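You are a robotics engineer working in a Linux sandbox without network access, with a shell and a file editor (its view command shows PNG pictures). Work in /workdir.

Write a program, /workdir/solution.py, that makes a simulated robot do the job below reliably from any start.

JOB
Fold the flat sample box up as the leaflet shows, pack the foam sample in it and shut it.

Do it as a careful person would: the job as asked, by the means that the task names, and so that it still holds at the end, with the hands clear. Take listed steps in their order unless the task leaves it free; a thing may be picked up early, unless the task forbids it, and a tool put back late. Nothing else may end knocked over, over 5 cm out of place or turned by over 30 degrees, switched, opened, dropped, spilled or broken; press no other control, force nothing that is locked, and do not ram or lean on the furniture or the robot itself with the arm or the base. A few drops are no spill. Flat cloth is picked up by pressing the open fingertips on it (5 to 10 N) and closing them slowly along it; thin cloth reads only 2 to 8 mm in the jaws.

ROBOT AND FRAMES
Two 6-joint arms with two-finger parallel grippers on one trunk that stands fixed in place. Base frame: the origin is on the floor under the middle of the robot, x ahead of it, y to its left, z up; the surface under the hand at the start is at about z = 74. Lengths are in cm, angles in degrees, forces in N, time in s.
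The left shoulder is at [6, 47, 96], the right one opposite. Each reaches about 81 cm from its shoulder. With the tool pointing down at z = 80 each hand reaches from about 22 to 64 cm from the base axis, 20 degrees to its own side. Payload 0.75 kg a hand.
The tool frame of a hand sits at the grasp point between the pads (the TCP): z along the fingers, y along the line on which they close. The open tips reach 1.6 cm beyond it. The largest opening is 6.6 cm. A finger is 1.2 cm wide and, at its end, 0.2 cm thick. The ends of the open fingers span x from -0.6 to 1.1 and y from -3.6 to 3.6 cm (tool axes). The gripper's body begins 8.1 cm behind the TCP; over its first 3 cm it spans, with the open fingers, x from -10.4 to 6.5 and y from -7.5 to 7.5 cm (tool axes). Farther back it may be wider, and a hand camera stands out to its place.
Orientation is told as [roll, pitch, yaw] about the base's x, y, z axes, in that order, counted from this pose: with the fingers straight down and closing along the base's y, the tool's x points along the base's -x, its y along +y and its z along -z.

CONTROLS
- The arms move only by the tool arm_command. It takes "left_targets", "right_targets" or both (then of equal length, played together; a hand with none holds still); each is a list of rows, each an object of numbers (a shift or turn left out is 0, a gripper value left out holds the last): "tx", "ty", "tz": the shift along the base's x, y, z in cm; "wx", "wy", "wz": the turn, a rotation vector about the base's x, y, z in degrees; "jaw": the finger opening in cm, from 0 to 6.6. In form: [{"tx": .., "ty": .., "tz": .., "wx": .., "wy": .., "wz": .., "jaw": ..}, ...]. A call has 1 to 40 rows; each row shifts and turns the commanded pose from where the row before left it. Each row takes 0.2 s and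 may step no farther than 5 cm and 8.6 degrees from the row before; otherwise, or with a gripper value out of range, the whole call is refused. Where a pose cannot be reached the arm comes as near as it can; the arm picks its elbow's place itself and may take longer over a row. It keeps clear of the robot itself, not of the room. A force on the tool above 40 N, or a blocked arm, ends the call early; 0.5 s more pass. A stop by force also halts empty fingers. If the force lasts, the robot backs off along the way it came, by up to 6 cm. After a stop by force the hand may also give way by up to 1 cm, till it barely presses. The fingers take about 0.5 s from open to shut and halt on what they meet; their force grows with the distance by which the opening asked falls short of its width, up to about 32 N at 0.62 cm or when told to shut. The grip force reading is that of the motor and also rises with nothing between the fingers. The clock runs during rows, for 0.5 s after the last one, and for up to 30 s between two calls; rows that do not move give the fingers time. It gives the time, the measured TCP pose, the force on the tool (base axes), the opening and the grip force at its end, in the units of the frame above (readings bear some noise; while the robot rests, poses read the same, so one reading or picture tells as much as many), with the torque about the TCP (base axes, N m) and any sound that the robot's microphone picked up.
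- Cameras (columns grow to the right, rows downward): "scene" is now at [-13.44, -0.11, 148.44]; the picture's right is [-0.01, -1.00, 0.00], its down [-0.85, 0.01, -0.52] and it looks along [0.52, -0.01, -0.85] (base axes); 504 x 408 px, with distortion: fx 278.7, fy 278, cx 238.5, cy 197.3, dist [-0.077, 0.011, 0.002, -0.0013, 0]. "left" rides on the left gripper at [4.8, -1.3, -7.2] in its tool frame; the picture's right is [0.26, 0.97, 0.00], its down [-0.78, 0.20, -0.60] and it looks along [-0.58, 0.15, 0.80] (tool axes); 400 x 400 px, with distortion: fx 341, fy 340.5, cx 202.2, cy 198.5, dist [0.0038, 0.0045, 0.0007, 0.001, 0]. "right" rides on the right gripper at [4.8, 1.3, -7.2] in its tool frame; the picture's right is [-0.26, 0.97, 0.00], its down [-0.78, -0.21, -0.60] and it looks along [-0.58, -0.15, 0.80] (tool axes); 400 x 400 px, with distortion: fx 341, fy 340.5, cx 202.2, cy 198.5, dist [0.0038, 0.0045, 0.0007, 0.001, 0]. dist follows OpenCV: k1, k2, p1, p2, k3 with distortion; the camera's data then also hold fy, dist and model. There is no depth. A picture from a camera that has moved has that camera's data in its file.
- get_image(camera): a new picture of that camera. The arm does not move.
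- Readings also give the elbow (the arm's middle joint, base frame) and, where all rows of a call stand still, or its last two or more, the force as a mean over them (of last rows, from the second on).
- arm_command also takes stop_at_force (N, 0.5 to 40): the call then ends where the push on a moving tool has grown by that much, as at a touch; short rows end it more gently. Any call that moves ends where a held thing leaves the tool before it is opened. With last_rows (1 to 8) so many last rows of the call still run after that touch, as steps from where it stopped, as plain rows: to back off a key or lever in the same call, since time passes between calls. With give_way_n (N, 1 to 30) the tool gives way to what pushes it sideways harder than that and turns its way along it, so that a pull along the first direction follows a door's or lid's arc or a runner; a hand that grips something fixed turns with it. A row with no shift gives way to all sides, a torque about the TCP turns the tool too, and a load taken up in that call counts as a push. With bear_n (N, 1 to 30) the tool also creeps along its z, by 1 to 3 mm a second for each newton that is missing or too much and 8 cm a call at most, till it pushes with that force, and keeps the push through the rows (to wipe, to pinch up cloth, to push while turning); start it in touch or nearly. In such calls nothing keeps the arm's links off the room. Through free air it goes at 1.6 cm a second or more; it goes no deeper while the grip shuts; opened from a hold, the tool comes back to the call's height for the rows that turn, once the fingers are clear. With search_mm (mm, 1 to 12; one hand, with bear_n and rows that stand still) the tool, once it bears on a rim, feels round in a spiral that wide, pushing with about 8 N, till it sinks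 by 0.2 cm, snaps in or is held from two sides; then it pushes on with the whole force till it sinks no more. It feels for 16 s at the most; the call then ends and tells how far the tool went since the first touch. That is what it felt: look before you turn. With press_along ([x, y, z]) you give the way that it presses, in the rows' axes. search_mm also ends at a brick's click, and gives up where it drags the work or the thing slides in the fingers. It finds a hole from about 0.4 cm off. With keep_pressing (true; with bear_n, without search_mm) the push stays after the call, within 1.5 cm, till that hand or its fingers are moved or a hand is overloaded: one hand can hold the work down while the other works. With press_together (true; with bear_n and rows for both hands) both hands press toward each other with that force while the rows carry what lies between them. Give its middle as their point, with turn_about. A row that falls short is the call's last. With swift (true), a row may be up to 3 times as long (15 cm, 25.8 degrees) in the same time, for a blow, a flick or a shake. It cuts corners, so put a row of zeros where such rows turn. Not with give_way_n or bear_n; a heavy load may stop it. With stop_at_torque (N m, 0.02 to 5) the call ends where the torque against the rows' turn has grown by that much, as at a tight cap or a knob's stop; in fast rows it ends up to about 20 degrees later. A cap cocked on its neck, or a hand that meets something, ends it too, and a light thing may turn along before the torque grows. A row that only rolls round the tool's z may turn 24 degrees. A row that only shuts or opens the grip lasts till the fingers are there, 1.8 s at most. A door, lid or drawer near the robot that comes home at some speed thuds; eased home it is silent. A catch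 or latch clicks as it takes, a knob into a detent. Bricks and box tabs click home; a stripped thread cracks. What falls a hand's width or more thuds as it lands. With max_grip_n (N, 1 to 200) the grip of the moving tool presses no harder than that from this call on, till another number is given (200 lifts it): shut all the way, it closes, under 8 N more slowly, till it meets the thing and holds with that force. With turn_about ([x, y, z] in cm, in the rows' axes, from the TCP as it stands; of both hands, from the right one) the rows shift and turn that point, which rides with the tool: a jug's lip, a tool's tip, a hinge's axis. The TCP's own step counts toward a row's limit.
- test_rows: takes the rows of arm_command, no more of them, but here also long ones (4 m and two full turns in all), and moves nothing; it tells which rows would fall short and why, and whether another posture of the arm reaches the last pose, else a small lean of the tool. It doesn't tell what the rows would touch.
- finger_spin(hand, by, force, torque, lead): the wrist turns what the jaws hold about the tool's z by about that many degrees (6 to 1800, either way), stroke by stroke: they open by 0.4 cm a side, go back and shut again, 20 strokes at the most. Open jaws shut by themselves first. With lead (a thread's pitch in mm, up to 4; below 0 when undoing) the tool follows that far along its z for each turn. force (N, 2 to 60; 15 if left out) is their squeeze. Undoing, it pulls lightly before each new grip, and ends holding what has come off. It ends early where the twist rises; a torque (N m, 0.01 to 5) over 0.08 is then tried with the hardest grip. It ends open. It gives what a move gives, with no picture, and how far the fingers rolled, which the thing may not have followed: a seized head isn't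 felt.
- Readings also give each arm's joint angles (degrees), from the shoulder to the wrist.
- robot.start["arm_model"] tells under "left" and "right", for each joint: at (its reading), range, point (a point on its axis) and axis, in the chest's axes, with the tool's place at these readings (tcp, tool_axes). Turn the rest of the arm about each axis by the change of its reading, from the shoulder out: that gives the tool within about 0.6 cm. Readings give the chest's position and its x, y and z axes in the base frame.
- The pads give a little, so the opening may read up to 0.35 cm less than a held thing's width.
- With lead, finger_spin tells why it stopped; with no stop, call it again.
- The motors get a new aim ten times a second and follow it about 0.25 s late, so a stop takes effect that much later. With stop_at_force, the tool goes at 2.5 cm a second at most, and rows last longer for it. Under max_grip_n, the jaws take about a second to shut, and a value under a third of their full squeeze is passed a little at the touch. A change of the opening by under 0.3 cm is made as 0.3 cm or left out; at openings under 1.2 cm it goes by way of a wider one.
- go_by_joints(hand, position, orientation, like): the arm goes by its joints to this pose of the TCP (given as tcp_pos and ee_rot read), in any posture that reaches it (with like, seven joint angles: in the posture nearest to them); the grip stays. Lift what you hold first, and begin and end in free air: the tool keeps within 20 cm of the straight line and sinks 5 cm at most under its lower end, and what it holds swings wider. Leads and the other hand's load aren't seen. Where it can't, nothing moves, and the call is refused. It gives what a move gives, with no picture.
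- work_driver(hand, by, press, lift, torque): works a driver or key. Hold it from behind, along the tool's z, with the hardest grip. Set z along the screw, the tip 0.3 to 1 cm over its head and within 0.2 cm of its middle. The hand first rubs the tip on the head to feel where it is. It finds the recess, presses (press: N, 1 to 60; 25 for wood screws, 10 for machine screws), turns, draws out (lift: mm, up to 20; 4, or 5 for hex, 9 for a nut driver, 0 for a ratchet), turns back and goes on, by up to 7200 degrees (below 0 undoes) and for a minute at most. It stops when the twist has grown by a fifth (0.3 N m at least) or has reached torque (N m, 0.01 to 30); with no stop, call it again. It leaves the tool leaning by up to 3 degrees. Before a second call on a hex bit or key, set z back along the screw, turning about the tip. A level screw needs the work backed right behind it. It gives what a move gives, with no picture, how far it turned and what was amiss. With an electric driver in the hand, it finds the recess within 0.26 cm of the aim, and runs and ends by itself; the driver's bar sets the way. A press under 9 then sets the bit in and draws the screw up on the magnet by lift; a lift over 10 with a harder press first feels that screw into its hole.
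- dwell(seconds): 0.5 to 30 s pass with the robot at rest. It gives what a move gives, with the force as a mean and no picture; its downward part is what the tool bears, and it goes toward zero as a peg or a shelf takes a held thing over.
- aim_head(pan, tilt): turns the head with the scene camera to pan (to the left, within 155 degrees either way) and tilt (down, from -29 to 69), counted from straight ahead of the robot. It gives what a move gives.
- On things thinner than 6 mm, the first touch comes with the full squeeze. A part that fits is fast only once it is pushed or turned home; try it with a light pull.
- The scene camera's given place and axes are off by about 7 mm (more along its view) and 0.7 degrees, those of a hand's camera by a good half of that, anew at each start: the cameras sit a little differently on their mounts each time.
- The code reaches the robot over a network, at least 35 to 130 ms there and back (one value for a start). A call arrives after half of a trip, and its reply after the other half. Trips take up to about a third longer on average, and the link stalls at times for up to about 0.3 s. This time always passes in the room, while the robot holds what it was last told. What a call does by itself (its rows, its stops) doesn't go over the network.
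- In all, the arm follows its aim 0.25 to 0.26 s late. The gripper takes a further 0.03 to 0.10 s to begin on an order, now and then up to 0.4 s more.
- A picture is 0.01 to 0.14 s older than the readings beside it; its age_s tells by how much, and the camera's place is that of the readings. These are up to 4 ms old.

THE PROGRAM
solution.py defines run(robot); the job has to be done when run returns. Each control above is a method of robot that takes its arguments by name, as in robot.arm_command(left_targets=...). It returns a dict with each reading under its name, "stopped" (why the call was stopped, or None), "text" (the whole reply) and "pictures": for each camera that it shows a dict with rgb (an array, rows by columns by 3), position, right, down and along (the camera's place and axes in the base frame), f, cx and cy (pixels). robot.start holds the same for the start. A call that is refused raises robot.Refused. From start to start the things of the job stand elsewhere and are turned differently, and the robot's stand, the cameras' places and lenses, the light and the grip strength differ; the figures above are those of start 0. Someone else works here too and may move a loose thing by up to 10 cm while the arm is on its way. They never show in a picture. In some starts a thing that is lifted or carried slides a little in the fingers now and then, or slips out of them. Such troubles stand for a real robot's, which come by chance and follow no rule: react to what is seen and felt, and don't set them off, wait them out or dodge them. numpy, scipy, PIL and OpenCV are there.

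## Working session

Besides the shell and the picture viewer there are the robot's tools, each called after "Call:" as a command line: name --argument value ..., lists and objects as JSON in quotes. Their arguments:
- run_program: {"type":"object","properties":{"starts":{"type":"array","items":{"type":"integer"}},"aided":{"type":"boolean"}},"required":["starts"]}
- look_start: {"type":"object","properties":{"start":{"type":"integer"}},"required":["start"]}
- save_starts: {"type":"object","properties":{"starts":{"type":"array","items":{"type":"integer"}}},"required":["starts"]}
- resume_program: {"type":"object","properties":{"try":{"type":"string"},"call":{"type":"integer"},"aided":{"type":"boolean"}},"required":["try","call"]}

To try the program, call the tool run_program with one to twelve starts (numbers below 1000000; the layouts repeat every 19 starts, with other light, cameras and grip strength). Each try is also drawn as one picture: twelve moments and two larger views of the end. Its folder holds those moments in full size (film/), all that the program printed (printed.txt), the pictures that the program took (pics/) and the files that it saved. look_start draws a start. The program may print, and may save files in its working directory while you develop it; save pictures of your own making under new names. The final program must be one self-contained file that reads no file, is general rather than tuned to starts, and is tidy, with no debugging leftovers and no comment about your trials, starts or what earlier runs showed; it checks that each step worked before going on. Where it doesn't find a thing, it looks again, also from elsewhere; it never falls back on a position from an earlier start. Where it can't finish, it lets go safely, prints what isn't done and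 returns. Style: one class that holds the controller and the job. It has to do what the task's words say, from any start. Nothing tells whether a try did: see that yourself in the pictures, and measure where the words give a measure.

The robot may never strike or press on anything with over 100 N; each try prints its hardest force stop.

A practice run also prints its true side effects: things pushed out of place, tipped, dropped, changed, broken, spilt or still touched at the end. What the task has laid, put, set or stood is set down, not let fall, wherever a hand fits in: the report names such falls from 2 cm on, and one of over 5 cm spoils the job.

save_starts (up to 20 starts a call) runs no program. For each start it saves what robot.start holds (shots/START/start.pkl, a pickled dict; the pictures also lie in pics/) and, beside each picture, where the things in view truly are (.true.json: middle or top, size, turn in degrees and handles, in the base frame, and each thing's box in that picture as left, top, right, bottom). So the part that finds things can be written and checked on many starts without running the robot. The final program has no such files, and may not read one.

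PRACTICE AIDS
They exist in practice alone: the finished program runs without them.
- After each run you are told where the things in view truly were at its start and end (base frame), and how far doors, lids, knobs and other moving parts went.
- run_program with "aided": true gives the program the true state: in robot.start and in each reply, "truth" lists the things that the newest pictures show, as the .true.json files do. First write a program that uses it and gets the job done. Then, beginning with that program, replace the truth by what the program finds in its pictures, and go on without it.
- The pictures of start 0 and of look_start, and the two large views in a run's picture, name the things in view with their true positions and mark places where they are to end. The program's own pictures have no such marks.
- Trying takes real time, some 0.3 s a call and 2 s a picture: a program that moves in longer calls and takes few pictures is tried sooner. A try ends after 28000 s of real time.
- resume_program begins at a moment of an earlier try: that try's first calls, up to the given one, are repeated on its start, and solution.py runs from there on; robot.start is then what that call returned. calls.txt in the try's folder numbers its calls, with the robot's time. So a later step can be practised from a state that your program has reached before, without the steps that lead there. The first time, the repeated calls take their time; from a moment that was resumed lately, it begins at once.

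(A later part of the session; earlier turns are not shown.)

```bash
cd /workdir && cat src/e_job.py | head -520
```

```text
    # ------------------------------------------------------------------ the job

    def search(self, find):
        """Gives what a finder makes of the scene view, with the head turned elsewhere if need be."""
        for pan, tilt in ((0, 56), (0, 56), (-25, 56), (25, 56), (0, 42)):
            self.aim_head(pan, tilt)
            found = find(self.snap('scene'))
            if found is not None:
                break
        self.aim_head(0, 56)
        return found

    def aim_head(self, pan, tilt):
        if self.head != (pan, tilt):
            self.head = pan, tilt
            self.note(self.robot.aim_head(pan=pan, tilt=tilt))

    def take_stock(self, free=None):
        """Looks, with the hands out of the way, at the foam and at the box with these or the last free folds."""
        self.free = free or self.free
        self.foam = self.find_foam(self.look(self.free))
        if self.foam is None and not self.packed:
            self.foam = self.search(self.find_foam)

    def get_ready(self):
        """Finds everything and learns, from the flat card, how the hands and cameras truly stand."""
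        for h in HANDS:
            self.play(h, [(p, OPEN) for p in self.sweep([self.goal[h], self.home(h)])])
        self.box = None
        self.box = self.search(self.find_box)
        if self.box is None:
            raise Stuck('the flat box is not to be seen')
        view, place = self.snap('scene'), 1 + max((s[1] for s in self.sightings), default=0)
        if not self.add_sighting(view, place):
            raise Stuck('the flat box is not seen well')
        self.calibrate()
        for h in HANDS:
            if sum(s[0]['name'] == h for s in self.sightings) >= 5:
                continue
            self.table, self.leaflet = self.find_table(view)
            self.take_stock()
            known = len(self.sightings)
            self.survey(h, place, 7)
            self.go_home()
            self.refine([view], {}, 0.7, [])
            before = place_of(self.box)
            self.look()
            if np.abs((place_of(self.box) - before) / (0.4, 0.4, 1.5)).max() > 1:
                del self.sightings[known:]
                raise Stuck('the box has moved')
            if len(self.sightings) < known + 3:
                raise Stuck(f'the {h} hand does not see the box well')
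        self.table, self.leaflet = self.find_table(view)

    def raise_sides(self):
        far, near = SIDES
        for _ in range(7):
            self.take_stock()
            if self.fold[far] < 78:
                self.raise_side(far)
            elif self.fold[near] < AJAR:
                self.crack_near_side()
            elif self.fold[near] < 78:
                self.raise_side(near)
            else:
                return
        raise Stuck('the sides do not stay up')

    def crack_near_side(self):
        """One hand pins the near side while the other tips the floor up, so that the side stays ajar."""
        options = {}
        for inward, slant, h, along, lean in itertools.product((0, 12), (0, 14), HANDS, (4, 0), (0, 20)):
            way = self.tipping_way('far side', SIGN[h] * along, -SIGN[h] * lean, (14, 28, 42), slant)
            spot = pose((-12.6, -SIGN[h] * 3, 0), (0, inward, 0))
            pin = within(spot, self.holding_way(OTHER[h], (0, 0), CARD, 20, 0, 1.3))
            options[h, along, lean, slant, inward] = [(OTHER[h], pin, [way])]
        (other, pin, (way,)), = options[self.arrange(options, self.shape(tipped=self.tipped('far side', 42)))]
        h = OTHER[other]
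        self.hold(other, pin, [way])
        self.pinch(h, way)
        self.free.update({'near side': (0, 110), 'near wing': (0, 40)})
        self.go(h, way[2:], 1)
        self.dwell(3)
        self.go(h, way[3:1:-1], 1)
        self.lift_off(other)
        self.go(h, [(way[1][0], 0)], 1)
        self.fold.update({'near side': 15, 'near wing': 10})
        self.go(h, way[1::-1])
        self.go_home()

    def raise_side(self, name):
        """Bends a side over so far that it springs back to stand square."""
        options, over = {}, 155 + 3 * min(self.bends[name], 2)
        for h, along, spot in itertools.product(HANDS, (4.5, 0), (5, 12)):
            along *= SIGN[h]
            way = self.prying_way(name, along)[::2] + self.sweeping_way(h, name, along, (60, 90, 125, over))
            options[h, along, spot] = [(OTHER[h], self.holding_way(OTHER[h], (0, -SIGN[h] * spot)), [way])]
        key = h, along, _ = self.arrange(options, self.shape({name: 25}))
        (other, hold, (way,)), = options[key]
        self.hold(other, hold, [way], 2.2)
        self.approach(h, way)
        self.look()
        self.free[name] = (0, 110)
        if self.fold[name] < AJAR:
            self.pry(h, name, along)
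        start = self.fold[name]
        self.go(h, within(self.crease(name, along), [self.chisel(SIDE + 0.8, max(0.1, SIDE * sin(start) - 1.1))]))
        self.pressing[h] = 0
        self.go(h, self.sweeping_way(h, name, along, [*np.linspace(start, 90, 6), 110, 130, 145, over]), 0.8)
        self.dwell(6)
        del self.pressing[h]
        self.fold[name] = 86
        self.bends[name] += 1
        self.free.update({ear: (-50, 10) for ear in EARS if PANELS[ear][0] == name})
        back = self.sweeping_way(h, name, along, (135, 110, 80, 60))
        self.go(h, back + [(pose((0, 0, 4.5)) @ back[-1][0], OPEN)])
        self.lift_off(other)
        self.go_home(h, other)

    def ear_task(self, name, spot):
        holder, start = 'right' if 'back' in name else 'left', self.fold[name]
        way = self.rolling_way(name, [start], 3.5, -3) + self.rolling_way(name, np.linspace(start, 160, 6))
        return holder, self.holding_way(holder, (0, SIGN[holder] * spot)), [way]

    def fold_ears(self, ears=EARS):
        """Bends in those of these ears that stand out, and tells whether any did."""
        free = self.free
        for rounds in range(8):
            self.take_stock({name: (-50, 110) for name in ears})
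            left = [name for name in ears if self.fold[name] < 80]
            if not left:
                self.free = free
                return rounds > 0
            options = {(name, spot): [self.ear_task(name, spot)] for name in left for spot in (2, 0)}
            name, spot = self.arrange(options)
            holder, hold, _ = self.ear_task(name, spot)
            pair = [name]
            for twin in left:
                tasks = options[twin, spot]
                if twin != name and tasks[0][0] == holder and not self.foam_in_way(place_of(self.box), tasks):
                    if self.merit(holder, hold, then=tasks[0][2] + options[name, spot][0][2], other=False) > 1.5:
                        pair.append(twin)
            self.hold(holder, hold, [options[name, spot][0][2][0] for name in pair])
            for name in pair:
                self.look()
                self.roll(OTHER[holder], name, 158 + 3 * min(self.bends[name], 2), 2)
            self.go_home(OTHER[holder])
            self.lift_off(holder)
            self.go_home()
        raise Stuck('the ears do not stay in')

    def front_tasks(self):
        tuck = self.tucking_way()
        return [('left', self.tipping_way('near side', 2, -15, (12, 0)), [self.lifting_way()[::2] + tuck[::2]]),
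                ('right', tuck[::4], [self.latching_way()])]

    def fold_front(self):
        self.take_stock({'front': (0, 100), 'inner': (0, 130)})
        if self.fold['front'] < 75:
            self.clicks = 0
            self.raise_front()
            self.tuck_inner_wall()
            self.latch()
        elif self.clicks < 2:
            task = 'right', self.pinching_way('front', PINCH, (8, 1.1), 3), [self.latching_way()]
            self.arrange({'latch': [task]})
            self.pinch(*task)
            self.latch()
        self.go_home()
        self.look({'front': (30, 100), 'inner': (0, 100)})
        if self.fold['front'] < 75:
            self.fold.update(top=0, inner=110)
        if self.fold['front'] < 75 or self.clicks < 2:
            raise Stuck('the tabs did not click home')
        self.fold.update(dict.fromkeys(('front', 'top', 'inner', *SIDES, *EARS[2:]), 90))

    def raise_front(self):
        """The left hand tips the box to let the right one under the front wall, then holds it while that is bent up."""
        tasks = self.front_tasks()
        self.arrange({'front': tasks})
        flat = self.fold['front'] < 25
        if flat and self.fold_ears():
            self.arrange({'front': tasks})
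        self.pinch(*tasks[0])
        self.look()
        way, (tipped, down) = self.lifting_way(), tasks[0][1][2:]
        self.approach('right', (way if flat else way[-1:]) + self.tucking_way(), then=[self.latching_way()])
        if flat:
            self.go('right', way[1:2])
            self.settle('right')
            self.go('left', [tipped])
            self.go('right', way[2:3], 0.7)
            self.go('left', [down], 1)
        self.pressing['left'] = 1
        self.go('left', [down])
        if flat:
            self.go('right', way[3:-4], 1)
            self.dwell(1.5)
            self.go('right', way[-4:])
            self.fold.update(front=48)
            self.look(self.free)
            if self.fold['front'] < 25:
                raise Stuck('the front wall did not come up')

    def tuck_inner_wall(self):
        way = self.tucking_way()
        self.go('right', way[:1])
        self.go('right', way[1:10], 0.7)
        self.fold.update(front=51, inner=100)
        self.pressing['right'] = 0
        for step in way[10:-1]:
            self.go('right', [step], 0.7, max_grip_n=7)
        self.go('right', way[-1:], 0.5, max_grip_n=200)
        for _ in range(12):
            if self.reading['right_opening'] > 0.8:
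                self.dwell(2)
        if not 0.4 < self.reading['right_opening'] < 0.8:
            raise Stuck('the inner wall did not go down')
        self.lift_off('left')

    def latch(self):
        """The left hand presses on the wall's top, with the right hand's jaws loosely round it, till the tabs click."""
        held, y = self.box, -8.65
        self.fold.update(front=90, top=90, inner=90)
        self.look()
        self.approach('left', self.latching_way())
        for nudge in (0.3, 0.2, 0.2, 0.2):
            way = self.latching_way(y)
            self.go('left', way[1:2])
            self.settle('left')
            for self.pressing['left'] in (0.5, 2.5, 3.5):
                self.go('left', way[2:], 0.5)
                _, aside, sunk = self.miss('left') @ self.box[:3, :3]
                if sunk < 0.6 and self.pressing['left'] > 1 and not self.jaw['right']:
                    self.go('right', self.pinching_way('front', PINCH, [1.1], 1.5), frame=held)
                if sunk > 0.6 or self.clicks >= 2:
                    break
            del self.pressing['left']
            if self.clicks >= 2:
                break
            # Back from the side on which the fingertip slipped off; else nearer to the inner wall.
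            y += nudge * (np.sign(aside) if sunk > 0.6 else 1)
        self.go('left', way[:1])
        self.go_home('left')
        self.go('right', self.pinching_way('front', PINCH, [1.1, 8], 3), frame=held)

    def lid_way(self, name):
        """The left hand's way to bend the back wall, a wing or the flap."""
        if name in WINGS:
            return [self.rolling_way(name, [0], 3.5, -7, AIRY) + self.rolling_way(name, range(0, 171, 34), folds=AIRY)
                    + self.rolling_way(name, [130, 90], 2.7, -7, AIRY)]
        if name == 'flap':
            return [self.flap_way([(35, 32, 0)], 4, 7) + self.flap_way([(20, 2, a) for a in (0, 60, 124)], 0, 2.2)]
        return [self.dressing_way(), self.slipping_way() + self.raising_way()]

    def lid_work(self):
        """The panels of the lid's end that are still to be bent, in their order."""
        # The scene camera makes the near wing look a little farther in than it is, and the far one less.
        left = [name for name, skew in zip(WINGS, (2.5, -2.5)) if self.fold[name] + skew < 86 - 2 * self.bends[name]]
        if left and (self.fold['back'] < 15 or self.fold['back'] + self.fold['lid'] < 35):
            left.insert(0, 'back')
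        return left + ['flap'] * int(self.fold['flap'] < 52)

    def prepare_lid(self):
        """Bends the back wall up, then the lid's wings and its flap in, while the right hand holds the front wall."""
        free = {'back': (0, 70), 'lid': (-15, 60), **{name: (0, 110) for name in WINGS}}
        self.take_stock({**free, 'flap': (-50, 100)} if self.bends['flap'] else free)
        grip = self.pinching_way('front', 0, (8, GRIP))
        for _ in range(14):
            left, holding = self.lid_work(), self.jaw['right'] == 0
            if holding and (not left or min(self.merit('left', way) for way in self.lid_way(left[0])) < 1.5):
                self.go_home('left')
                self.lift_off('right')
                self.go_home()
                self.take_stock()
                continue
            if not left:
                return
            if not holding:
                tasks = [('right', grip, [way for name in left for way in self.lid_way(name)])]
                low = self.shape({'back': {'back': 10, 'lid': 0}, 'flap': {'back': 20, 'lid': 2}}.get(left[0], AIRY))
                if self.best_place(tasks, BENCH, low)[1] < ENOUGH - 0.2:
                    tasks = [('right', grip, self.lid_way(left[0]))]
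                self.arrange({'lid': tasks}, low)
                if self.fold['back'] < 15 and self.fold_ears(EARS[:2]):
                    continue
                self.pinch(*tasks[0])
            if left[0] == 'back':
                self.raise_back()
            elif left[0] == 'flap':
                self.bend_flap()
            else:
                self.roll('left', left[0], 163 + 3 * min(self.bends[left[0]], 2), 4)
            self.look(self.free)
            if self.fold['back'] < 15 and left[0] == 'back':
                raise Stuck('the back wall does not come up')
        raise Stuck('the wings and the flap do not stay in')

    def raise_back(self):
        """The left hand takes the lid up by its flap; while that lies flat, the right tips the tray to let it under."""
        way = self.raising_way()
        if self.fold['back'] < 15:
            self.approach('left', self.dressing_way())
            self.go('left', self.dressing_way()[1:], 2)
        if self.fold['back'] + self.fold['lid'] > 14:
            self.take_flap(way, 1.5)
        else:
            under, grip = self.slipping_way(), self.pinching_way('front', 0, [GRIP], 0)
            self.approach('left', under + way)
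            self.go('left', under[1:2])
            self.settle('left')
            self.go('right', within(pose((0, -9.1, 0), (15, 0, 0)) @ pose((0, 9.1, 0)), grip))
            self.go('left', under[2:3])
            self.go('right', grip)
            self.go('left', under[3:4])
            self.go('left', under[4:])
        self.go('left', way[:-3])
        self.dwell(2)
        self.go('left', way[-3:])
        self.dwell(3)
        self.fold.update(back=30, lid=33, flap=-2)
        rest = [(36, 36, 0)]
        self.go('left', self.flap_way(rest) + self.flap_way(rest, 4) + self.flap_way(rest, 4, 7))

    def take_flap(self, then, reach):
        """The left hand grips the flap of the raised lid, ready to go on along this way."""
        back, lid, flap = (self.fold[name] for name in ('back', 'lid', 'flap'))
        now = [(back, lid, max(flap, 30 - back - lid))]
        self.approach('left', self.flap_way(now, 4, 7) + self.flap_way(now, 0, reach) + then)
        self.go('left', self.flap_way(now, 4, reach))
        self.settle('left')
        self.go('left', self.flap_way(now, 0, reach))

    def bend_flap(self):
        """The left hand draws the lid down by its flap, which it can then roll over."""
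        back, lid, flap = (self.fold[name] for name in ('back', 'lid', 'flap'))
        turn = [((back + 20) / 2, (lid + 2) / 2, flap)] + [(20, 2, a) for a in (10, 40, 70, 100, 124) if a > flap]
        self.free['flap'] = (-50, 100)
        self.bends['flap'] += 1
        self.take_flap(self.flap_way(turn, 0, 2.2), 2.2)
        self.go('left', self.flap_way(turn, 0, 2.2))
        self.dwell(2)
        self.fold.update(back=24, lid=12, flap=67)
        end = [(24, 12, 70)]
        leave = self.flap_way(end, 3, 2.2) + self.flap_way(end, 3, 7)
        self.go('left', self.flap_way([(22, 6, 100)] + end, 0, 2.2) + leave)

    def foam_is_in(self):
        """Whether the foam lies on the floor, clear of where the wings and the flap come down."""
        if self.foam is None:
            return False
        corners = carry(inverse(self.box) @ self.foam, np.c_[rectangle(*FOAM[:2]), [0] * 4])
        return (np.abs(corners[:, :2] - (0, 0.7)) < (8.3, 6.8)).all()

    def pack_foam(self):
        self.take_stock({'back': (0, 70), 'lid': (-15, 60)})
        if self.foam is None:
            raise Stuck('the foam is not to be seen')
        if not self.foam_is_in():
            down = self.foam_way((8, 0.6))
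            if self.merit('right', down, self.foam) < 2.2:
                self.park_foam(*[self.zone(place_of(self.box), [])] * 2)
            self.arrange({lean: [('right', self.foam_way((8, 0.6), lean=lean), [])] for lean in (0, 20, -20)})
            self.carry_foam([self.box @ pose((0, 0.6, 0), (0, 0, yaw)) for yaw in (0, 180, 90, 270)], CARD)
        if not self.foam_is_in():
            raise Stuck('the foam does not lie in the box')
        self.packed = True

    def lid_slope(self):
        """Looks how far the lid has gone over, from 0 to 180; it cannot be shut while the foam shows."""
        if self.find_foam(self.look(LID)) is not None and self.fold['back'] + self.fold['lid'] > 160:
            self.fold.update(back=44, lid=32)
            self.look(LID)
        return self.fold['back'] + self.fold['lid']

    def shut_lid(self):
        self.foam = None
        press = self.cornering_way([(83, 14, OPEN, 4), (83, 14, OPEN, 0), (91.5, 20, OPEN, 0)])
        if self.lid_slope() < 168:
            corner = self.cornering_way([(62, 13, 5.7, 4), (67, 38, 3.5, 0), (77, 48, 3.5, 0)]) + press
            self.put_wings_in(corner)
            self.tuck_flap(corner)
        else:
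            self.arrange({'press': [('right', press, [])]})
            self.approach('right', press)
        self.pressing['right'] = 0
        self.go('right', press[1:], 0.6)
        self.dwell(5)
        self.fold.update(back=88, lid=92, flap=88)
        self.lift_off('right')
        self.go_home()
        if self.lid_slope() < 175 or self.fold['back'] < 80:
            raise Stuck('the lid does not stay shut')

    def put_wings_in(self, corner):
        """With the right hand holding the tray, the left stands the back wall up and tilts the lid."""
        hold, tilt = self.holding_way('right', (0, -8.2), 5.2, 57), self.tilting_way()
        stand = self.standing_way(self.fold['back'], self.fold['lid'])
        tasks = [('right', hold, [stand + tilt]), ('left', stand + tilt, [corner[:2]]), ('right', corner, [])]
        self.arrange({'shut': tasks})
        self.hold(*tasks[0], 2.3)
        self.approach('left', stand + tilt, then=[corner[:2]])
        self.go('left', stand[1:])
        self.fold.update(back=85, lid=max(self.fold['lid'], 32))
        self.check_place(LID)
        self.go('left', tilt, 0.7)
        self.fold.update(back=90, lid=60)
        self.check_place(LID)
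        if self.fold['back'] < 80 or self.fold['lid'] < 50:
            raise Stuck('the wings do not go in')
        del self.pressing['right']
        self.go('right', [(pose((0, -back, up)) @ hold[-1][0], OPEN) for back, up in ((0.3, 0.5), (4, 0.8), (8, 4))])

    def tuck_flap(self, corner):
        """The right hand takes the lid over and steers the flap in, while the left is a stop behind the back wall."""
        self.approach('right', corner[:2])
        self.go('right', self.cornering_way([(62, 13, 5.7, 0), (64, 13, 5.7, 0)]), 0.8)
        self.go('left', self.pushing_way([(90, 58, 6, 1), (85, 34, 1, 1.2), (80, 34, -1.2, 0.8), (90, 34, -1.2, 0)]), 1)
        self.go('right', self.cornering_way([(65.5, 24, 4.5, 0), (67, 38, 3.5, 0)]), 0.8)
        self.go('right', self.cornering_way([(77, 48, 3.5, 0)]), 0.6)
        self.go('right', self.cornering_way([(82, 22, 3.5, 0)]), 0.6)
        self.go('right', self.cornering_way([(83, 10, 4.5, 0), (83, 14, OPEN, 0)]), 0.8)
        self.fold.update(back=88, lid=84, flap=92)
        if self.lid_slope() < 168:
            raise Stuck('the flap did not go in')
        self.go('left', self.pushing_way([(90, 34, -1.2, 5)]))

    def let_go(self):
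        """Opens both hands and draws them back, each first along its own fingers."""
        self.carrying.clear()
        for h in sorted(HANDS, key=lambda h: h in self.pressing):
            self.pressing.pop(h, None)
            for rise in (0, 3):
                try:
                    T, jaw = self.tool(h), self.jaw[h] if self.jaw[h] and self.jaw[h] > 1.4 else OPEN
                    if T[2, 3] < TABLE + 25:
                        back = pose((0, 0, 1.5 + rise)) @ T @ pose((0, 0, rise - 6))
                        self.move(h, [(T, jaw), (back, jaw)], max_grip_n=200)
                    self.go_home(h)
                    break
                except Stuck:
                    continue

    def run(self):
        steps = [('finding the things', self.get_ready), ('raising the sides', self.raise_sides),
                 ('folding the ears in', self.fold_ears), ('folding the front wall', self.fold_front),
                 ('bending the back wall, wings and flap', self.prepare_lid), ('packing the foam', self.pack_foam),
                 ('shutting the lid', self.shut_lid)]
        for i, (name, step) in enumerate(steps):
            self.mishaps = []
            for _ in range(6):
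                try:
                    step()
                    break
                except (Stuck, ValueError, cv2.error) as trouble:
                    print(f'While {name}: {trouble}.')
                    self.mishaps += [] if self.box is None else [place_of(self.box)]
                    self.let_go()
            else:
                print('Not done: ' + ', '.join(name for name, _ in steps[i:]) + '.')
                return
        print('The box is folded, packed and shut.')
```

```bash
cd /workdir && cat src/*.py > solution.py && sed -n 1,300p src/d_hand.py
```

```text
    # ------------------------------------------------------------------ ways: lists of (pose, jaw) in the box's frame

    def crease(self, name, along, folds=None):
        """A frame on this panel's crease: x leads on from its parent, z is the way it folds."""
        parent, at, way, _ = PANELS[name]
        at = (at[0], along) if way[0] else (along, at[1])
        T = pose((*at, CARD / 2), (0, 0, np.degrees(np.arctan2(way[1], way[0]))))
        return self.panel_poses(np.eye(4), {**self.fold, **(folds or {})})[parent] @ T

    @staticmethod
    def stance(at, point, across, jaw=OPEN, finger=0):
        """(pose, jaw) with the tool pointing this way and its jaws closing along across.

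        With finger 0 the spot midway between the fingertips is at the given place; with 1 or -1
        the inner edge of the fingertip on that side of across.
        """
        y = unit(across)
        z = unit(point - y * (y @ point))
        T = np.eye(4)
        T[:3, :3] = np.transpose([np.cross(y, z), y, z])
        T[:3, 3] = np.asarray(at, float) - T[:3, :3] @ (TIP + [0, finger * jaw / 2, 0])
        return T, jaw

    def chisel(self, u, z, tilt=5, lean=0, jaw=OPEN):
        """In a crease's frame: the outer finger's tip at (u, z), its face sloping outward by tilt."""
        point = (-sin(tilt) * cos(lean), -sin(lean), -cos(tilt) * cos(lean))
        return self.stance((u, 0, z + 0.48 * abs(sin(lean))), point, (cos(tilt), 0, -sin(tilt)), jaw, 1)

    def holding_way(self, h, at, height=CARD, lean=32, yaw=0, jaw=OPEN):
        """Both fingertips come down on this spot, with the tool leaning to its own side."""
        point, turn = (0, -SIGN[h] * sin(lean), -cos(lean)), spin(2, yaw)
        jaw = 0.5 if height == CARD and len(self.standing_walls()) > 1 else jaw
        return [self.stance((*at, height + 0.48 * sin(lean) + z), turn @ point, turn[:, 0], jaw)
                for z in (max(8 - height, 4), 1, 0)]

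    def pinching_way(self, wall, along, heights=(8, 2.3), jaw=4, lean=0):
        """The jaws come down astride a standing wall."""
        if wall == 'front':
            return [self.stance((along, -8.8, z), (sin(lean), 0, -cos(lean)), (0, -1, 0), jaw) for z in heights]
        x = PANELS[wall][1][0] * (1 + 0.24 * cos(self.fold[wall]))
        return [self.stance((x, along, z), (0, sin(lean), -cos(lean)), (1, 0, 0), jaw) for z in heights]

    @staticmethod
    def tipped(wall, angle):
        """The box tipped up by this side wall, about the crease across from it."""
        x = PANELS[wall][1][0]
        return pose((-x, 0, 0), (0, -np.sign(x) * angle, 0)) @ pose((x, 0, 0))

    def tipping_way(self, wall, along, lean, angles, slant=0):
        """The jaws take a side wall, slanting it in by so much to gain room, and tip the floor up by it."""
        way = self.pinching_way(wall, along, jaw=4 + slant / 10, lean=lean)
        return (within(self.tipped(SIDES[wall == SIDES[0]], -slant), way)
                + [(self.tipped(wall, a) @ way[-1][0], 0) for a in angles])

    def prying_way(self, name, along, bite=1.5, tilt=6, yaw=0):
        """A fingertip comes down beside a flat side's edge, bears on it, takes it up in an arc and leaves it."""
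        table = -CARD / 2
        spots = [(SIDE + 0.8, z) for z in (7, 0.6, table)]
        spots += [((SIDE - bite) * cos(a), table + SIDE * sin(a)) for a in (0, 10, 20, 30, 40)]
        spots.append((SIDE + 0.8, spots[-1][1]))
        T, jaw = self.chisel(0, 0, tilt)
        return within(self.crease(name, along), [(pose((u, 0, z), (0, 0, yaw)) @ T, jaw) for u, z in spots])

    def sweeping_way(self, h, name, along, angles):
        """The outer finger's face takes a side by its edge through these angles, then its tip pushes it over."""
        lean, way = 20 * SIGN[h] * PANELS[name][2][0], []
        for a in angles:
            if a <= 90:
                u, z = SIDE * cos(a) - sin(5) - 0.3 * cos(a), max(SIDE * sin(a) - 1.1, 0.1)
            else:
                u, z = (SIDE - 1.1) * cos(a) + CARD / 2, (SIDE - 1.1) * sin(a) - cos(a) * CARD / 2
            way.append(self.chisel(u, z, 5 * np.clip((130 - a) / 40, 0, 1), lean * np.clip((a - 30) / 60, 0, 1)))
        return within(self.crease(name, along), way)

    def rolling_way(self, name, angles, jaw=0, depth=1.5, folds=None):
        """The jaws straddle the end of an ear or a wing and go round its crease with it.

        On a wing they slant away from the crease, to keep the inner finger off the lid.
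        """
        parent, at, way, outline = PANELS[name]
        along, slant = (29.3, 20) if name in WINGS else (np.sign(at[0]) * 14.44, 0)
        inward = np.mean(outline, 0) - ((at[0], along) if way[0] else (along, at[1]))
        point = np.array([-sin(slant), np.sign(way[0] * inward[1] - way[1] * inward[0]) * cos(slant), 0])
        frame = self.crease(name, along, folds if name in WINGS else {parent: 88})
        grip, _ = self.stance((3.5 + slant / 40, 0, 0) + depth * point, point, (0, 0, 1))
        return [(frame @ pose(turn=(0, -a, 0)) @ grip, jaw) for a in angles]

    @staticmethod
    def inner_spot(front, inner, reach):
        """In the front crease's frame: a spot on the inner wall's outer face, with the two walls folded so."""
        return (5.25 * heading(front) + 0.5 * heading(front + min(0.8 * inner, 95)) + reach * heading(front + inner)
                + CARD / 2 * heading(front + inner - 90))[::2]

    def lifting_way(self):
        """A finger slips under the inner wall of the tipped box, lifts the front wall by it and draws back."""
        spots = [(12, 5), (11.8, 0.65), (9.6, 0.65)]
        spots += [self.inner_spot(front, 8, 3.6) for front in (10, 25, 40, 55, 70, 88, 65, 40, 22)]
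        return within(self.crease('front', LIFT), [self.chisel(*p, 50) for p in spots + [(17, 4)]])

    def tucking_way(self):
        """One finger backs the front wall while the other takes the inner wall over its top and down inside."""
        way = []
        for front, inner in ((26, 0), (48, 0), (70, 0), (88, 5), (90, 25), (90, 45), (88, 62), (85, 76), (83, 90),
                             (84, 105), (85, 120), (86, 135), (87, 150)):
            spot = self.inner_spot(front, max(inner, min(self.fold['inner'], 105)), 4.2)
            u, z = spot - 3.5 * heading(front)[::2] - (CARD / 2, 0)
            tilt = np.clip(np.degrees(np.arctan2(z, -u)) if z > 0 else 0, 0, 55)
            jaw = min(np.hypot(u, max(z, 0)) + 0.3, 6.4, (spot[1] - 1) / max(sin(tilt), 0.01))
            way.append(self.chisel(*(spot + jaw * heading(-tilt)[::2]), tilt, 0, jaw))
        way.insert(0, (pose((4, 0, 0)) @ way[0][0], way[0][1]))
        return within(self.crease('front', PINCH), way) + self.pinching_way('front', PINCH, [1.1], 0)

    def latching_way(self, y=-8.65):
        """One fingertip of the left hand comes down on the top of the doubled wall, near its end."""
        point, across = np.array([sin(4), -sin(24), -cos(24)]), (cos(4), 0, sin(4))
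        return [self.stance((-7.5, y, z), point, across, 3.5, 1) for z in (9, 6.6, 5.5)]

    def flap_way(self, states, jaw=0, reach=1.5):
        """The jaws on the lid's flap, for each of these folds of (back wall, lid, flap)."""
        return within(self.crease('back', 0), [
            self.stance(5.15 * heading(back) + 17.15 * heading(back + lid) + reach * heading(back + lid + flap),
                        -heading(back + lid + flap), heading(back + lid + flap - 90), jaw)
            for back, lid, flap in states])

    def dressing_way(self):
        """The fingertips push each back ear in, lest the back wall jam on one that stands out."""
        spots = [(6, 12.5, 9), *((x, y, 3) for x in (6, -6) for y in (12, 7.8, 12)), (-6, 12.5, 9)]
        return [self.stance(at, (0, -sin(10), -cos(10)), (0, 1, 0), 0) for at in spots]

    def slipping_way(self):
        """A finger waits at the end of the flat lid's flap and goes under it; the jaws grip it."""
        way = within(self.crease('back', 0), [self.chisel(u, z, 50) for u, z in ((28, 5), (28, 0.65), (23.5, 0.65))])
        return way + self.flap_way([(5, 3, 32)], 3) + self.flap_way([(5, 3, 32)])

    def raising_way(self):
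        """The jaws on the flap stand the back wall up, then bend the lid."""
        return self.flap_way([(30, 10, 10), (60, 10, 5), (80, 8, 2), (92, 3, 0),
                              (60, 30, 0), (40, 55, 0), (27, 73, -5)])

    def pushing_way(self, states):
        """The left fingertips behind the lid, for each (back wall, lid, reach along the lid or down the wall, gap)."""
        way = []
        for back, lid, reach, gap in states:
            slope, side = back + lid * (reach > 0), np.interp(back + lid, (125, 150), (40, 55))
            gap += CARD / 2 + 0.48 * abs(cos(slope - side))
            way.append(self.stance(5.15 * heading(back) + reach * heading(slope) + gap * heading(slope - 90),
                                   -heading(side), (0, 1, 0), 3))
        return within(self.crease('back', 0), way)

    def standing_way(self, back, lid):
        """The left hand catches the lid from beneath, lifts it, slides down it and pushes the back wall upright."""
        catch = [(back, lid, 21, 0), (back, lid, 19.3, 3), (back, lid, 15.8, 1.8)]
        states = catch if back + lid < 75 else [(44, 36, 12, 2.5)]
        states += [(a / 2 + 2, a / 2 - 2, 15.3, 0) for a in (35, 50, 65, 80) if a > back + lid + 5]
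        return self.pushing_way(states + [(44, 36, 8, 0), (46, 34, 1.5, 0)] + [(b, 34, -1.1, 0) for b in (58, 72, 86)])

    def tilting_way(self):
        """The left fingertips climb from the back wall onto the lid and tilt it, so that the wings go in."""
        return self.pushing_way([(87, 34, -1.1, 0), (87, 34, -0.3, 0), (89, 36, 0.8, 0.15), (90, 42, 2, 0),
                                 (90, 50, 4, 0), (90, 56, 6, 0), (90, 63, 7, 0)])

    def cornering_way(self, states):
        """The right hand astride the edge between lid and flap, for each (lid, lean, jaw, gap).

        One fingertip lies on the lid; the other bends the flap in as the jaws close.
        """
        return within(self.crease('back', 0), [
            self.stance((0, 0, 5.15) + 14.15 * heading(90 + lid) + CARD / 2 * heading(lid) + gap * heading(75 + lean),
                        -heading(90 + lean), heading(lean), jaw, 1) for lid, lean, jaw, gap in states])

    def foam_way(self, heights, jaw=OPEN, lean=0):
        """In the foam's frame: the jaws across its width."""
        point = (sin(lean), 0, -cos(lean))
        return [self.stance((0, 0, z + 0.48 * abs(sin(lean))), point, (0, 1, 0), jaw) for z in heights]

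    # ------------------------------------------------------------------ handling

    def placed(self, h, way, frame=None):
        """A way as one in the room, with the hand's fingers swapped if so chosen."""
        swap = pose((2 * TIP[0], 0, 0), (0, 0, 180)) if self.flip[h] else np.eye(4)
        return [((self.box if frame is None else frame) @ T @ swap, jaw) for T, jaw in way]

    def joints(self, h, way, frame=None):
        return self.ik(h, [T for T, _ in self.placed(h, way, frame)])

    def scope(self, h, way, frame=None, other=None):
        """How much room this way leaves to the joints and round the arm."""
        q = self.joints(h, way, frame)
        leeway = self.leeway(h, q) / 3
        return min(leeway, self.room(h, q, max(jaw for _, jaw in way), other)) if leeway > 0 else leeway

    def merit(self, h, way, frame=None, then=(), other=None):
        """The scope of this way and then of the other hand's ways; this hand's better order of fingers is chosen."""
        merits, kept = [], self.flip[OTHER[h]]
        for self.flip[h] in (0, 1):
            merit = self.scope(h, way, frame, other)
            for theirs in then:
                if merit > max(merits, default=-np.inf):
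                    merit = min(merit, self.merit(OTHER[h], theirs, frame, other=self.joints(h, way[-1:], frame)[0]))
            merits.append(merit)
        self.flip.update({h: int(np.argmax(merits)), OTHER[h]: kept})
        return max(merits)

    def approach(self, h, way, frame=None, then=()):
        """Travels to the start of a way."""
        if self.merit(h, way, frame, then) < 0:
            raise Stuck(f'the {h} hand has no room')
        self.travel(h, self.joints(h, way[:1], frame)[0], way[0][1])

    def go(self, h, way, step=1.5, frame=None, **options):
        self.move(h, self.placed(h, way, frame), step, **options)

    def look(self, free=None, hand=None):
        """Looks where the box is and how the free folds (name: range) stand, and gives the scene view.

        A poor fit is tried again from other guesses.
        """
        free, box, fold, fits = free or {}, self.box, self.fold, []
        guesses = [{}] + [{name: low + f * (high - low) for name, (low, high) in free.items()}
                          for f in (0.2, 0.4, 0.7, 0.9) if free]
        for _ in range(2):
            views = [self.snap(camera) for camera in ('scene', hand) if camera]
            for guess in guesses:
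                self.box, self.fold = box, {**fold, **guess}
                good, bad = self.track(views, free)
                if good > 60 and bad < 0.35 * good:
                    fits.append((good - 2 * bad - 15 * bool(guess), -len(fits), self.box, self.fold))
                    if bad < 0.12 * good:
                        break
            if fits:
                self.box, self.fold = max(fits)[2:]
                return views[0]
        self.box, self.fold = box, fold
        raise Stuck('the box does not look as it should')

    def check_place(self, free=None):
        """Looks again whether the box still lies where it did."""
        before = place_of(self.box)
        self.look(free)
        if np.abs((place_of(self.box) - before) / (2.5, 2.5, 7)).max() > 1:
            raise Stuck('the box has moved')

    def lever(self, h, T):
        """The level line from a shoulder to this pose; the shorter it is, the harder the hand presses."""
        return T[:2, 3] - self.links[h][0][:2]

    def hold(self, h, way, then=(), push=1.4):
        """Holds the box down along a holding way."""
        self.approach(h, way, then=then)
        self.check_place()
        self.go(h, way[:2], 2.5)
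        self.settle(h)
        self.pressing[h] = 0
        self.go(h, way[2:3], 0.6)
        self.pressing[h] = push * min(1, np.linalg.norm(self.lever(h, self.tool(h))) / 48)
        self.play(h, [(self.goal[h], self.jaw[h])])

    def pinch(self, h, way, then=()):
        """Takes hold of a wall along a pinching way."""
        self.approach(h, way, then=then)
        self.check_place()
        self.go(h, way[:2])
        self.settle(h)
        self.go(h, [(way[1][0], 0)])

    def lift_off(self, h, by=7):
        """Lets go and draws the hand straight up."""
        self.pressing.pop(h, None)
        T, jaw = self.fk(h, self.goal[h]), self.jaw[h] or 3
        self.move(h, [(T, jaw), (pose((0, 0, by)) @ T, jaw)], 2.5, max_grip_n=200)

    def go_home(self, *hands):
        """Draws these hands, or both, back; one that is hemmed in waits for the other."""
        hands = hands or HANDS
        for i, h in enumerate(hands + hands[:-1]):
            try:
                if np.abs(self.goal[h] - self.home(h)).max() > 5:
                    self.travel(h, self.home(h))
            except Stuck:
                if i >= len(hands) - 1:
                    raise

    def pry(self, h, name, along):
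        """Lifts a side that lies on the table by pressing a fingertip on its edge, until it stays ajar."""
        start = self.box[:2, 3]
        for bite, tilt, yaw, aside in ((1.5, 6, 22, 0), (1.5, 5, -22, 0.7), (1.7, 8, 22, -0.7), (1.2, 5, -22, 0)) * 2:
            ways = (self.prying_way(name, along + aside, bite, tilt, y) for y in (yaw, -yaw))
            way = next((way for way in ways if self.scope(h, way[1:]) > 1.5), self.prying_way(name, along, bite))
            self.go(h, way[1:2])
            self.settle(h)
            self.pressing[h] = 0.4
            self.go(h, way[2:4], 0.5)
            self.pressing[h] = 0
            way = within(pose((0, 0, -self.miss(h)[2] - 0.15)), way)
            self.go(h, way[3:4])
            del self.pressing[h]
            self.go(h, way[4:-1], 1)
            self.go(h, way[-1:])
            self.fold[name] = AJAR
```

```bash
cd /workdir && sed -n 300,600p src/d_hand.py
```

```text
            self.fold[name] = AJAR
            self.look({name: (0, 40)}, h)
            if self.fold[name] >= AJAR:
                return
            if np.linalg.norm(self.box[:2, 3] - start) > 1.5:
                break
        raise Stuck(f'the {name} does not come up')

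    def roll(self, h, name, over, seconds):
        """Bends an ear or a wing over so far that it springs back to stand square; a wing with the lid held high."""
        start, away = self.fold[name], -7 if name in WINGS else -3
        way = self.rolling_way(name, np.linspace(start, over, 16), folds=AIRY)
        leave = self.rolling_way(name, [90], 2.7, away, AIRY)
        self.approach(h, self.rolling_way(name, [start], 3.5, away) + way[::3] + way[10:11] + leave)
        self.go(h, self.rolling_way(name, [start], 3.5))
        self.settle(h)
        self.go(h, self.rolling_way(name, [start]))
        if name in WINGS:
            lifts = [{k: self.fold[k] + f * (AIRY[k] - self.fold[k]) for k in AIRY} for f in (0.3, 0.6)]
            way = [self.rolling_way(name, [start], folds=folds)[0] for folds in lifts] + way
            self.fold.update(AIRY)
        self.go(h, way)
        self.dwell(seconds)
        self.fold[name] = 0.55 * over
        self.bends[name] += 1
        self.go(h, self.rolling_way(name, np.linspace(over, 90, 7)) + self.rolling_way(name, [90], 2.7) + leave)

    # ------------------------------------------------------------------ making room

    def shape(self, folds=None, tipped=np.eye(4)):
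        """Points on the card in the box's frame, as it is or with these folds or tipped."""
        return self.edge_points(tipped, {**self.fold, **(folds or {})})[0][::3]

    def rate(self, place, tasks, shape):
        """How much room the box's shape and these tasks (hand, way, the other hand's ways) have at this place."""
        box = level(place)
        points = carry(box, shape)
        raised = (points[:, 2] > TABLE + 1.8) & (points[:, 2] < PLATFORM[1] + 1)
        bearing = rectangle(15, 17) if min(self.fold[name] for name in EARS) > 70 else rectangle(8, 8)
        worst = min(self.leaflet_gap(points).min() + 1, (points[raised, 0] - PLATFORM[0]).min(initial=99) + 1,
                    self.on_table(carry(box, np.c_[bearing, [0] * 4])).min() + 1, AMPLE)
        for h, way, then in tasks:
            worst = min(worst, self.merit(h, way, box, then, other=False))
        return worst

    def shun(self, place):
        """How much less this place is liked for what went wrong near it."""
        return sum(max(0, 1 - apart(place, other) / 6) for other in self.mishaps)

    def best_place(self, tasks, seed, shape, turning=True):
        """The place near this seed that suits the tasks best, and its rating."""
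        free = 3 if turning else 2

        def score(x):
            place = np.r_[x, seed[free:]]
            return self.rate(place, tasks, shape) - self.shun(place) - 0.015 * apart(place, BENCH)

        value, x = climb(score, seed[:free], (2.5, 5, 8)[:free], 3)
        return np.r_[x, seed[free:]], value

    def better_place(self, options, shape, rating):
        """The key of an option and a place, not just here, at which it has more room than this; or None."""
        here, turning, starts, choice = place_of(self.box), bool(self.standing_walls()), [], None
        for seed in [here, *itertools.product((30, 35, 40), (-15, -7, 0, 9), (0, 15, 35) if turning else here[2:])]:
            starts += sorted((self.rate(seed, tasks, shape), key, tuple(seed)) for key, tasks in options.items())[-3:]
        for i, (_, key, seed) in enumerate(sorted(starts, reverse=True)[:30]):
            if i >= 4 and rating > ENOUGH - 0.2 or i >= 14 and rating > 1:
                break
            place, value = self.best_place(options[key], seed, shape, turning)
            if value > rating and apart(place, here) > 1.2:
                rating, choice = value, (key, place)
        return choice

    def arrange(self, options, *swept):
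        """Brings the box where one of these options (key: tasks) and the shapes that it sweeps have room.

        Clears the foam out of the way and gives that option's key.
        """
        for _ in range(9):
            here, shape = place_of(self.box), np.concatenate([self.shape(), *swept])
            ratings = {key: self.rate(here, tasks, shape) for key, tasks in options.items()}
            key, place = max(ratings, key=ratings.get), here
            rating = ratings[key] - self.shun(here)
            if rating < ENOUGH:
                key, place = self.better_place(options, shape, rating + 0.4) or (key, here)
            if self.foam_in_way(place, options[key]):
                if not self.park_foam(self.zone(place, options[key]), self.later_zone()):
                    self.mishaps.append(place)
            elif place is not here:
                self.drag(place)
            elif ratings[key] > 0.3:
                return key
            else:
                self.mishaps.append(here)
        raise Stuck('there is no room to work')

    def standing_walls(self):
        return [wall for wall in ('far side', 'near side', 'front') if self.fold[wall] > 72]

    def grazes(self, T):
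        """Whether the gripper's body comes near the card at this pose in the box's frame, either way round."""
        body = np.r_[BODY, BODY * (-1, 1, 1, 1)]
        return (np.linalg.norm(carry(T, body[:, None, :3]) - self.shape(), axis=-1) - body[:, 3:]).min() < 1.5

    def plan_drag(self, place):
        """The best (grip, way, shift) to slide the box to or toward this place, or None.

        It is taken by a wall that stands or, if it need not turn, by pressing on its floor.
        """
        here, back, walls = place_of(self.box), inverse(self.box), self.standing_walls()
        # Leaning fingers are set off along the wall, to keep them as far from its corner as upright ones.
        grips = {(h, wall, along, lean): self.pinching_way(wall, along + lean / 22, lean=lean)
                 for h, wall, along, lean in itertools.product(HANDS, walls, (0, 5, -5), (0, 20, -20, 35, -35))}
        grips = {key: way for key, way in grips.items() if not self.grazes(way[-1][0])}
        spots = (4, 0) if walls else (4, 11, 0, -6, -11)
        for h, y, lean, yaw in itertools.product(HANDS, spots, (30, 12, -15), (0, -35, 35)):
            grips[h, 'floor', y, lean, yaw] = self.holding_way(h, (0, y * SIGN[h]), CARD, lean, yaw)
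        best, plan = -np.inf, None
        for slide, turn in ((1, 1), (0.6, 1), (0.3, 1), (0, 1), (0.6, 0.6), (0.3, 0.3), (1, 0), (0.6, 0), (0.3, 0)):
            step = (place - here) * (slide, slide, turn)
            gain = 1 - np.linalg.norm(here + step - place) / np.linalg.norm(here - place)
            stations = [back @ level(here + f * step) for f in (0.25, 0.5, 0.75, 1)]
            room = min(self.rate(here + f * step, [], self.shape()) + 1 for f in (0.5, 1))
            for key, way in grips.items():
                h, pinched = key[0], key[1] in walls
                if gain < 0.02 or pinched != (turn > 0):
                    continue
                worth = gain - 1.5 * self.bad_grips.count(key)
                if not pinched:
                    # Fingertips that press dig in unless they trail, the more so as they go away from their shoulder.
                    T = self.box @ way[-1][0]
                    worth -= 3 * max(0, unit(step[:2]) @ (T[:2, 2] + 0.4 * unit(self.lever(h, T))))
                    worth -= 0.1 * max(0, 44 - np.linalg.norm(self.lever(h, T)))
                if worth + 2.2 > best:
                    pull = [(B @ way[-1][0], 0 if pinched else way[-1][1]) for B in stations]
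                    way = way + pull + within(stations[-1], way[:1])
                    if (merit := self.merit(h, way)) > 0.2 and min(merit, room, 2.2) + worth > best:
                        best, plan = min(merit, room, 2.2) + worth, (key, way, stations[-1])
        return plan

    def drag(self, place):
        """Slides the box to or toward this place; where no hand reaches it for that, nearer to the robot first."""
        plan = self.plan_drag(place) or self.plan_drag(place_of(self.box) - (5, 2, 0))
        if plan is None:
            self.mishaps.append(place)
            raise Stuck('the box cannot be moved')
        key, way, shift = plan
        h, start, aim = key[0], self.box, self.box @ shift
        if key[1] == 'floor':
            self.hold(h, way, push=0.8)
        else:
            self.pinch(h, way)
        self.bad_grips.append(key)
        self.go(h, way[-5:-1], 1)
        self.move(h, [(pose(self.miss(h) * (1, 1, 0)) @ self.fk(h, self.goal[h]), self.jaw[h])])
        self.box = aim
        self.lift_off(h)
        self.go_home()
        self.take_stock()
        if np.linalg.norm((self.box - aim)[:2, 3]) < 1 + np.linalg.norm((start - aim)[:2, 3]) / 2:
            self.bad_grips.pop()

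    def zone(self, place, tasks):
        """Discs (x, y, radius) that the box sweeps on its way to this place and the hands in these tasks."""
        here, shape = place_of(self.box), self.shape()
        discs = [np.c_[carry(level(here + f * (place - here)), shape)[:, :2], np.zeros(len(shape))]
                 for f in np.linspace(0, 1, 7)]
        for h, way, then in tasks:
            for hand, each in [(h, way)] + [(OTHER[h], theirs) for theirs in then]:
                self.merit(hand, each, level(place), other=False)
                centres, radii = self.balls(hand, self.joints(hand, each, level(place)), OPEN)
                radii = np.broadcast_to(radii, centres.shape[:2])
                low = centres[..., 2] - radii < TABLE + FOAM[2] + 1
                discs.append(np.c_[centres[low][:, :2], radii[low]])
        return np.concatenate(discs)

    @staticmethod
    def foam_gap(foam, discs):
        local = (discs[:, :2] - foam[:2, 3]) @ foam[:2, :2]
        return (np.linalg.norm(np.maximum(np.abs(local) - np.divide(FOAM[:2], 2), 0), axis=1) - discs[:, 2]).min()

    def foam_in_way(self, place, tasks):
        return self.foam is not None and not self.packed and self.foam_gap(self.foam, self.zone(place, tasks)) < 1

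    def later_zone(self):
        """The zone that the front wall will take up where it is best folded."""
        tasks = self.front_tasks()
        return self.zone(self.best_place(tasks, BENCH + (2, 0, 5), self.shape())[0], tasks)

    def park_foam(self, zone, later):
        """Sets the foam down out of this zone, if it can also out of a later one and within easy reach.

        Tells whether there was such a spot.
        """
        corners, spots = np.c_[rectangle(FOAM[0], FOAM[1] + 3), [0] * 4], []
        for place in itertools.product(range(26, 66, 3), range(-50, 20, 3), range(0, 360, 45)):
            foam = level(place)
            room = min(self.on_table(carry(foam, corners)).min() + 2, self.leaflet_gap(carry(foam, corners)).min())
            if room > 2 and (gap := self.foam_gap(foam, zone)) > 1.8:
                room = min(room, gap, self.foam_gap(foam, later), 7)
                spots.append((room - 0.02 * np.linalg.norm(foam[:3] - self.foam[:3]), place))
        targets = [level(place) for _, place in sorted(spots, reverse=True)]
        handy = (T for T in targets[:300] if self.merit('right', self.foam_way((8, 0.6)), T) > 3)
        if targets:
            self.carry_foam(itertools.chain(itertools.islice(handy, 30), targets), 0)
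        return bool(targets)

    def carrying_way(self, start, target, turn, lean):
        """In the room: the foam goes over the box from one pose to the other, turning by so much."""
        points, change = self.edge_points(self.box, self.fold)[0], np.r_[(target - start)[:2, 3], turn]
        stations = place_of(start) + np.linspace(0, 1, 9)[:, None] * change
        near = np.linalg.norm(points[:, None, :2] - stations[:, :2], axis=-1).min(1) < 8
        over = self.foam_way([points[near, 2].max(initial=TABLE) - TABLE + 2.1], 0, lean)
        return [within(level(station), over)[0] for station in stations]

    def plan_carry(self, targets):
        """(pose, hand, lean, turn) for the first of these poses that is easy to bring the foam to, or the best."""
        grips = [(h, lean) for lean in (0, 20, -20, 35, -35) for h in HANDS[::-1]
                 if self.merit(h, self.foam_way((8, 0.6), lean=lean), self.foam) > 0.8]
        best, plan = 0.8, None
        for target in itertools.islice(targets, 60):
            short = place_of(inverse(self.foam) @ target)[2]
            for (h, lean), turn in itertools.product(grips, (short, short - 360 * np.sign(short))):
                down = self.foam_way((8, 0.6), lean=lean)
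                way = within(self.foam, down) + self.carrying_way(self.foam, target, turn, lean) + within(target, down)
                if (merit := self.merit(h, way, np.eye(4))) > best:
                    best, plan, flip = merit, (target, h, lean, turn), self.flip[h]
                if best > ENOUGH:
                    return plan
        if plan is None:
            raise Stuck('no hand can carry the foam')
        self.flip[plan[1]] = flip
        return plan

    def carry_foam(self, targets, floor):
        """Picks the foam up and sets it down, at this height, at one of these poses."""
        target, h, lean, turn = self.plan_carry(targets)

        def reach(frame, height, jaw, step=1.5, **options):
            self.go(h, self.foam_way([height], jaw, lean), step, frame, **options)

        self.travel(h, self.joints(h, self.foam_way([8], OPEN, lean), self.foam)[0], OPEN)
        if not self.foam_stayed():
            raise Stuck('the foam has moved')
        for height in (8, 6, 10):
            if height != 8:
                reach(self.foam, height, OPEN)
            if (seen := self.fit_foam(self.snap(h), self.foam)) is not None:
                break
        else:
            raise Stuck('the foam is not where it was')
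        start = seen @ pose(turn=(0, 0, 180 * ((inverse(self.foam) @ seen)[0, 0] < 0)))
        way = self.carrying_way(start, target, turn + place_of(inverse(start) @ self.foam)[2], lean)
        reach(start, 4.2, OPEN)
        self.settle(h)
        reach(start, 0.6, OPEN, 1)
        reach(start, 0.6, 0, max_grip_n=4)
        self.dwell(2.5)
        if self.reading[f'{h}_opening'] < 1.5:
            raise Stuck('the jaws missed the foam')
        self.foam = None
        self.carrying.add(h)
        self.go(h, way[:1], 1.5, np.eye(4))
        if self.reading[f'{h}_opening'] < 1.5:
            raise Stuck('the foam has slipped from the jaws')
        self.go(h, way[1:], 2.5, np.eye(4))
        reach(target, 0.6 + floor, 0)
        self.settle(h)
        self.carrying.clear()
        reach(target, 0.6 + floor, OPEN, max_grip_n=200)
        reach(target, 9, OPEN)
        self.foam = target
        self.go_home()
        self.take_stock()

    def foam_stayed(self):
        """Looks whether the foam is still there; a hand that hides it leaves the answer to its own camera."""
        seen = self.find_foam(self.snap('scene'))
        return seen is None or np.linalg.norm((seen - self.foam)[:3, 3]) < 2
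```

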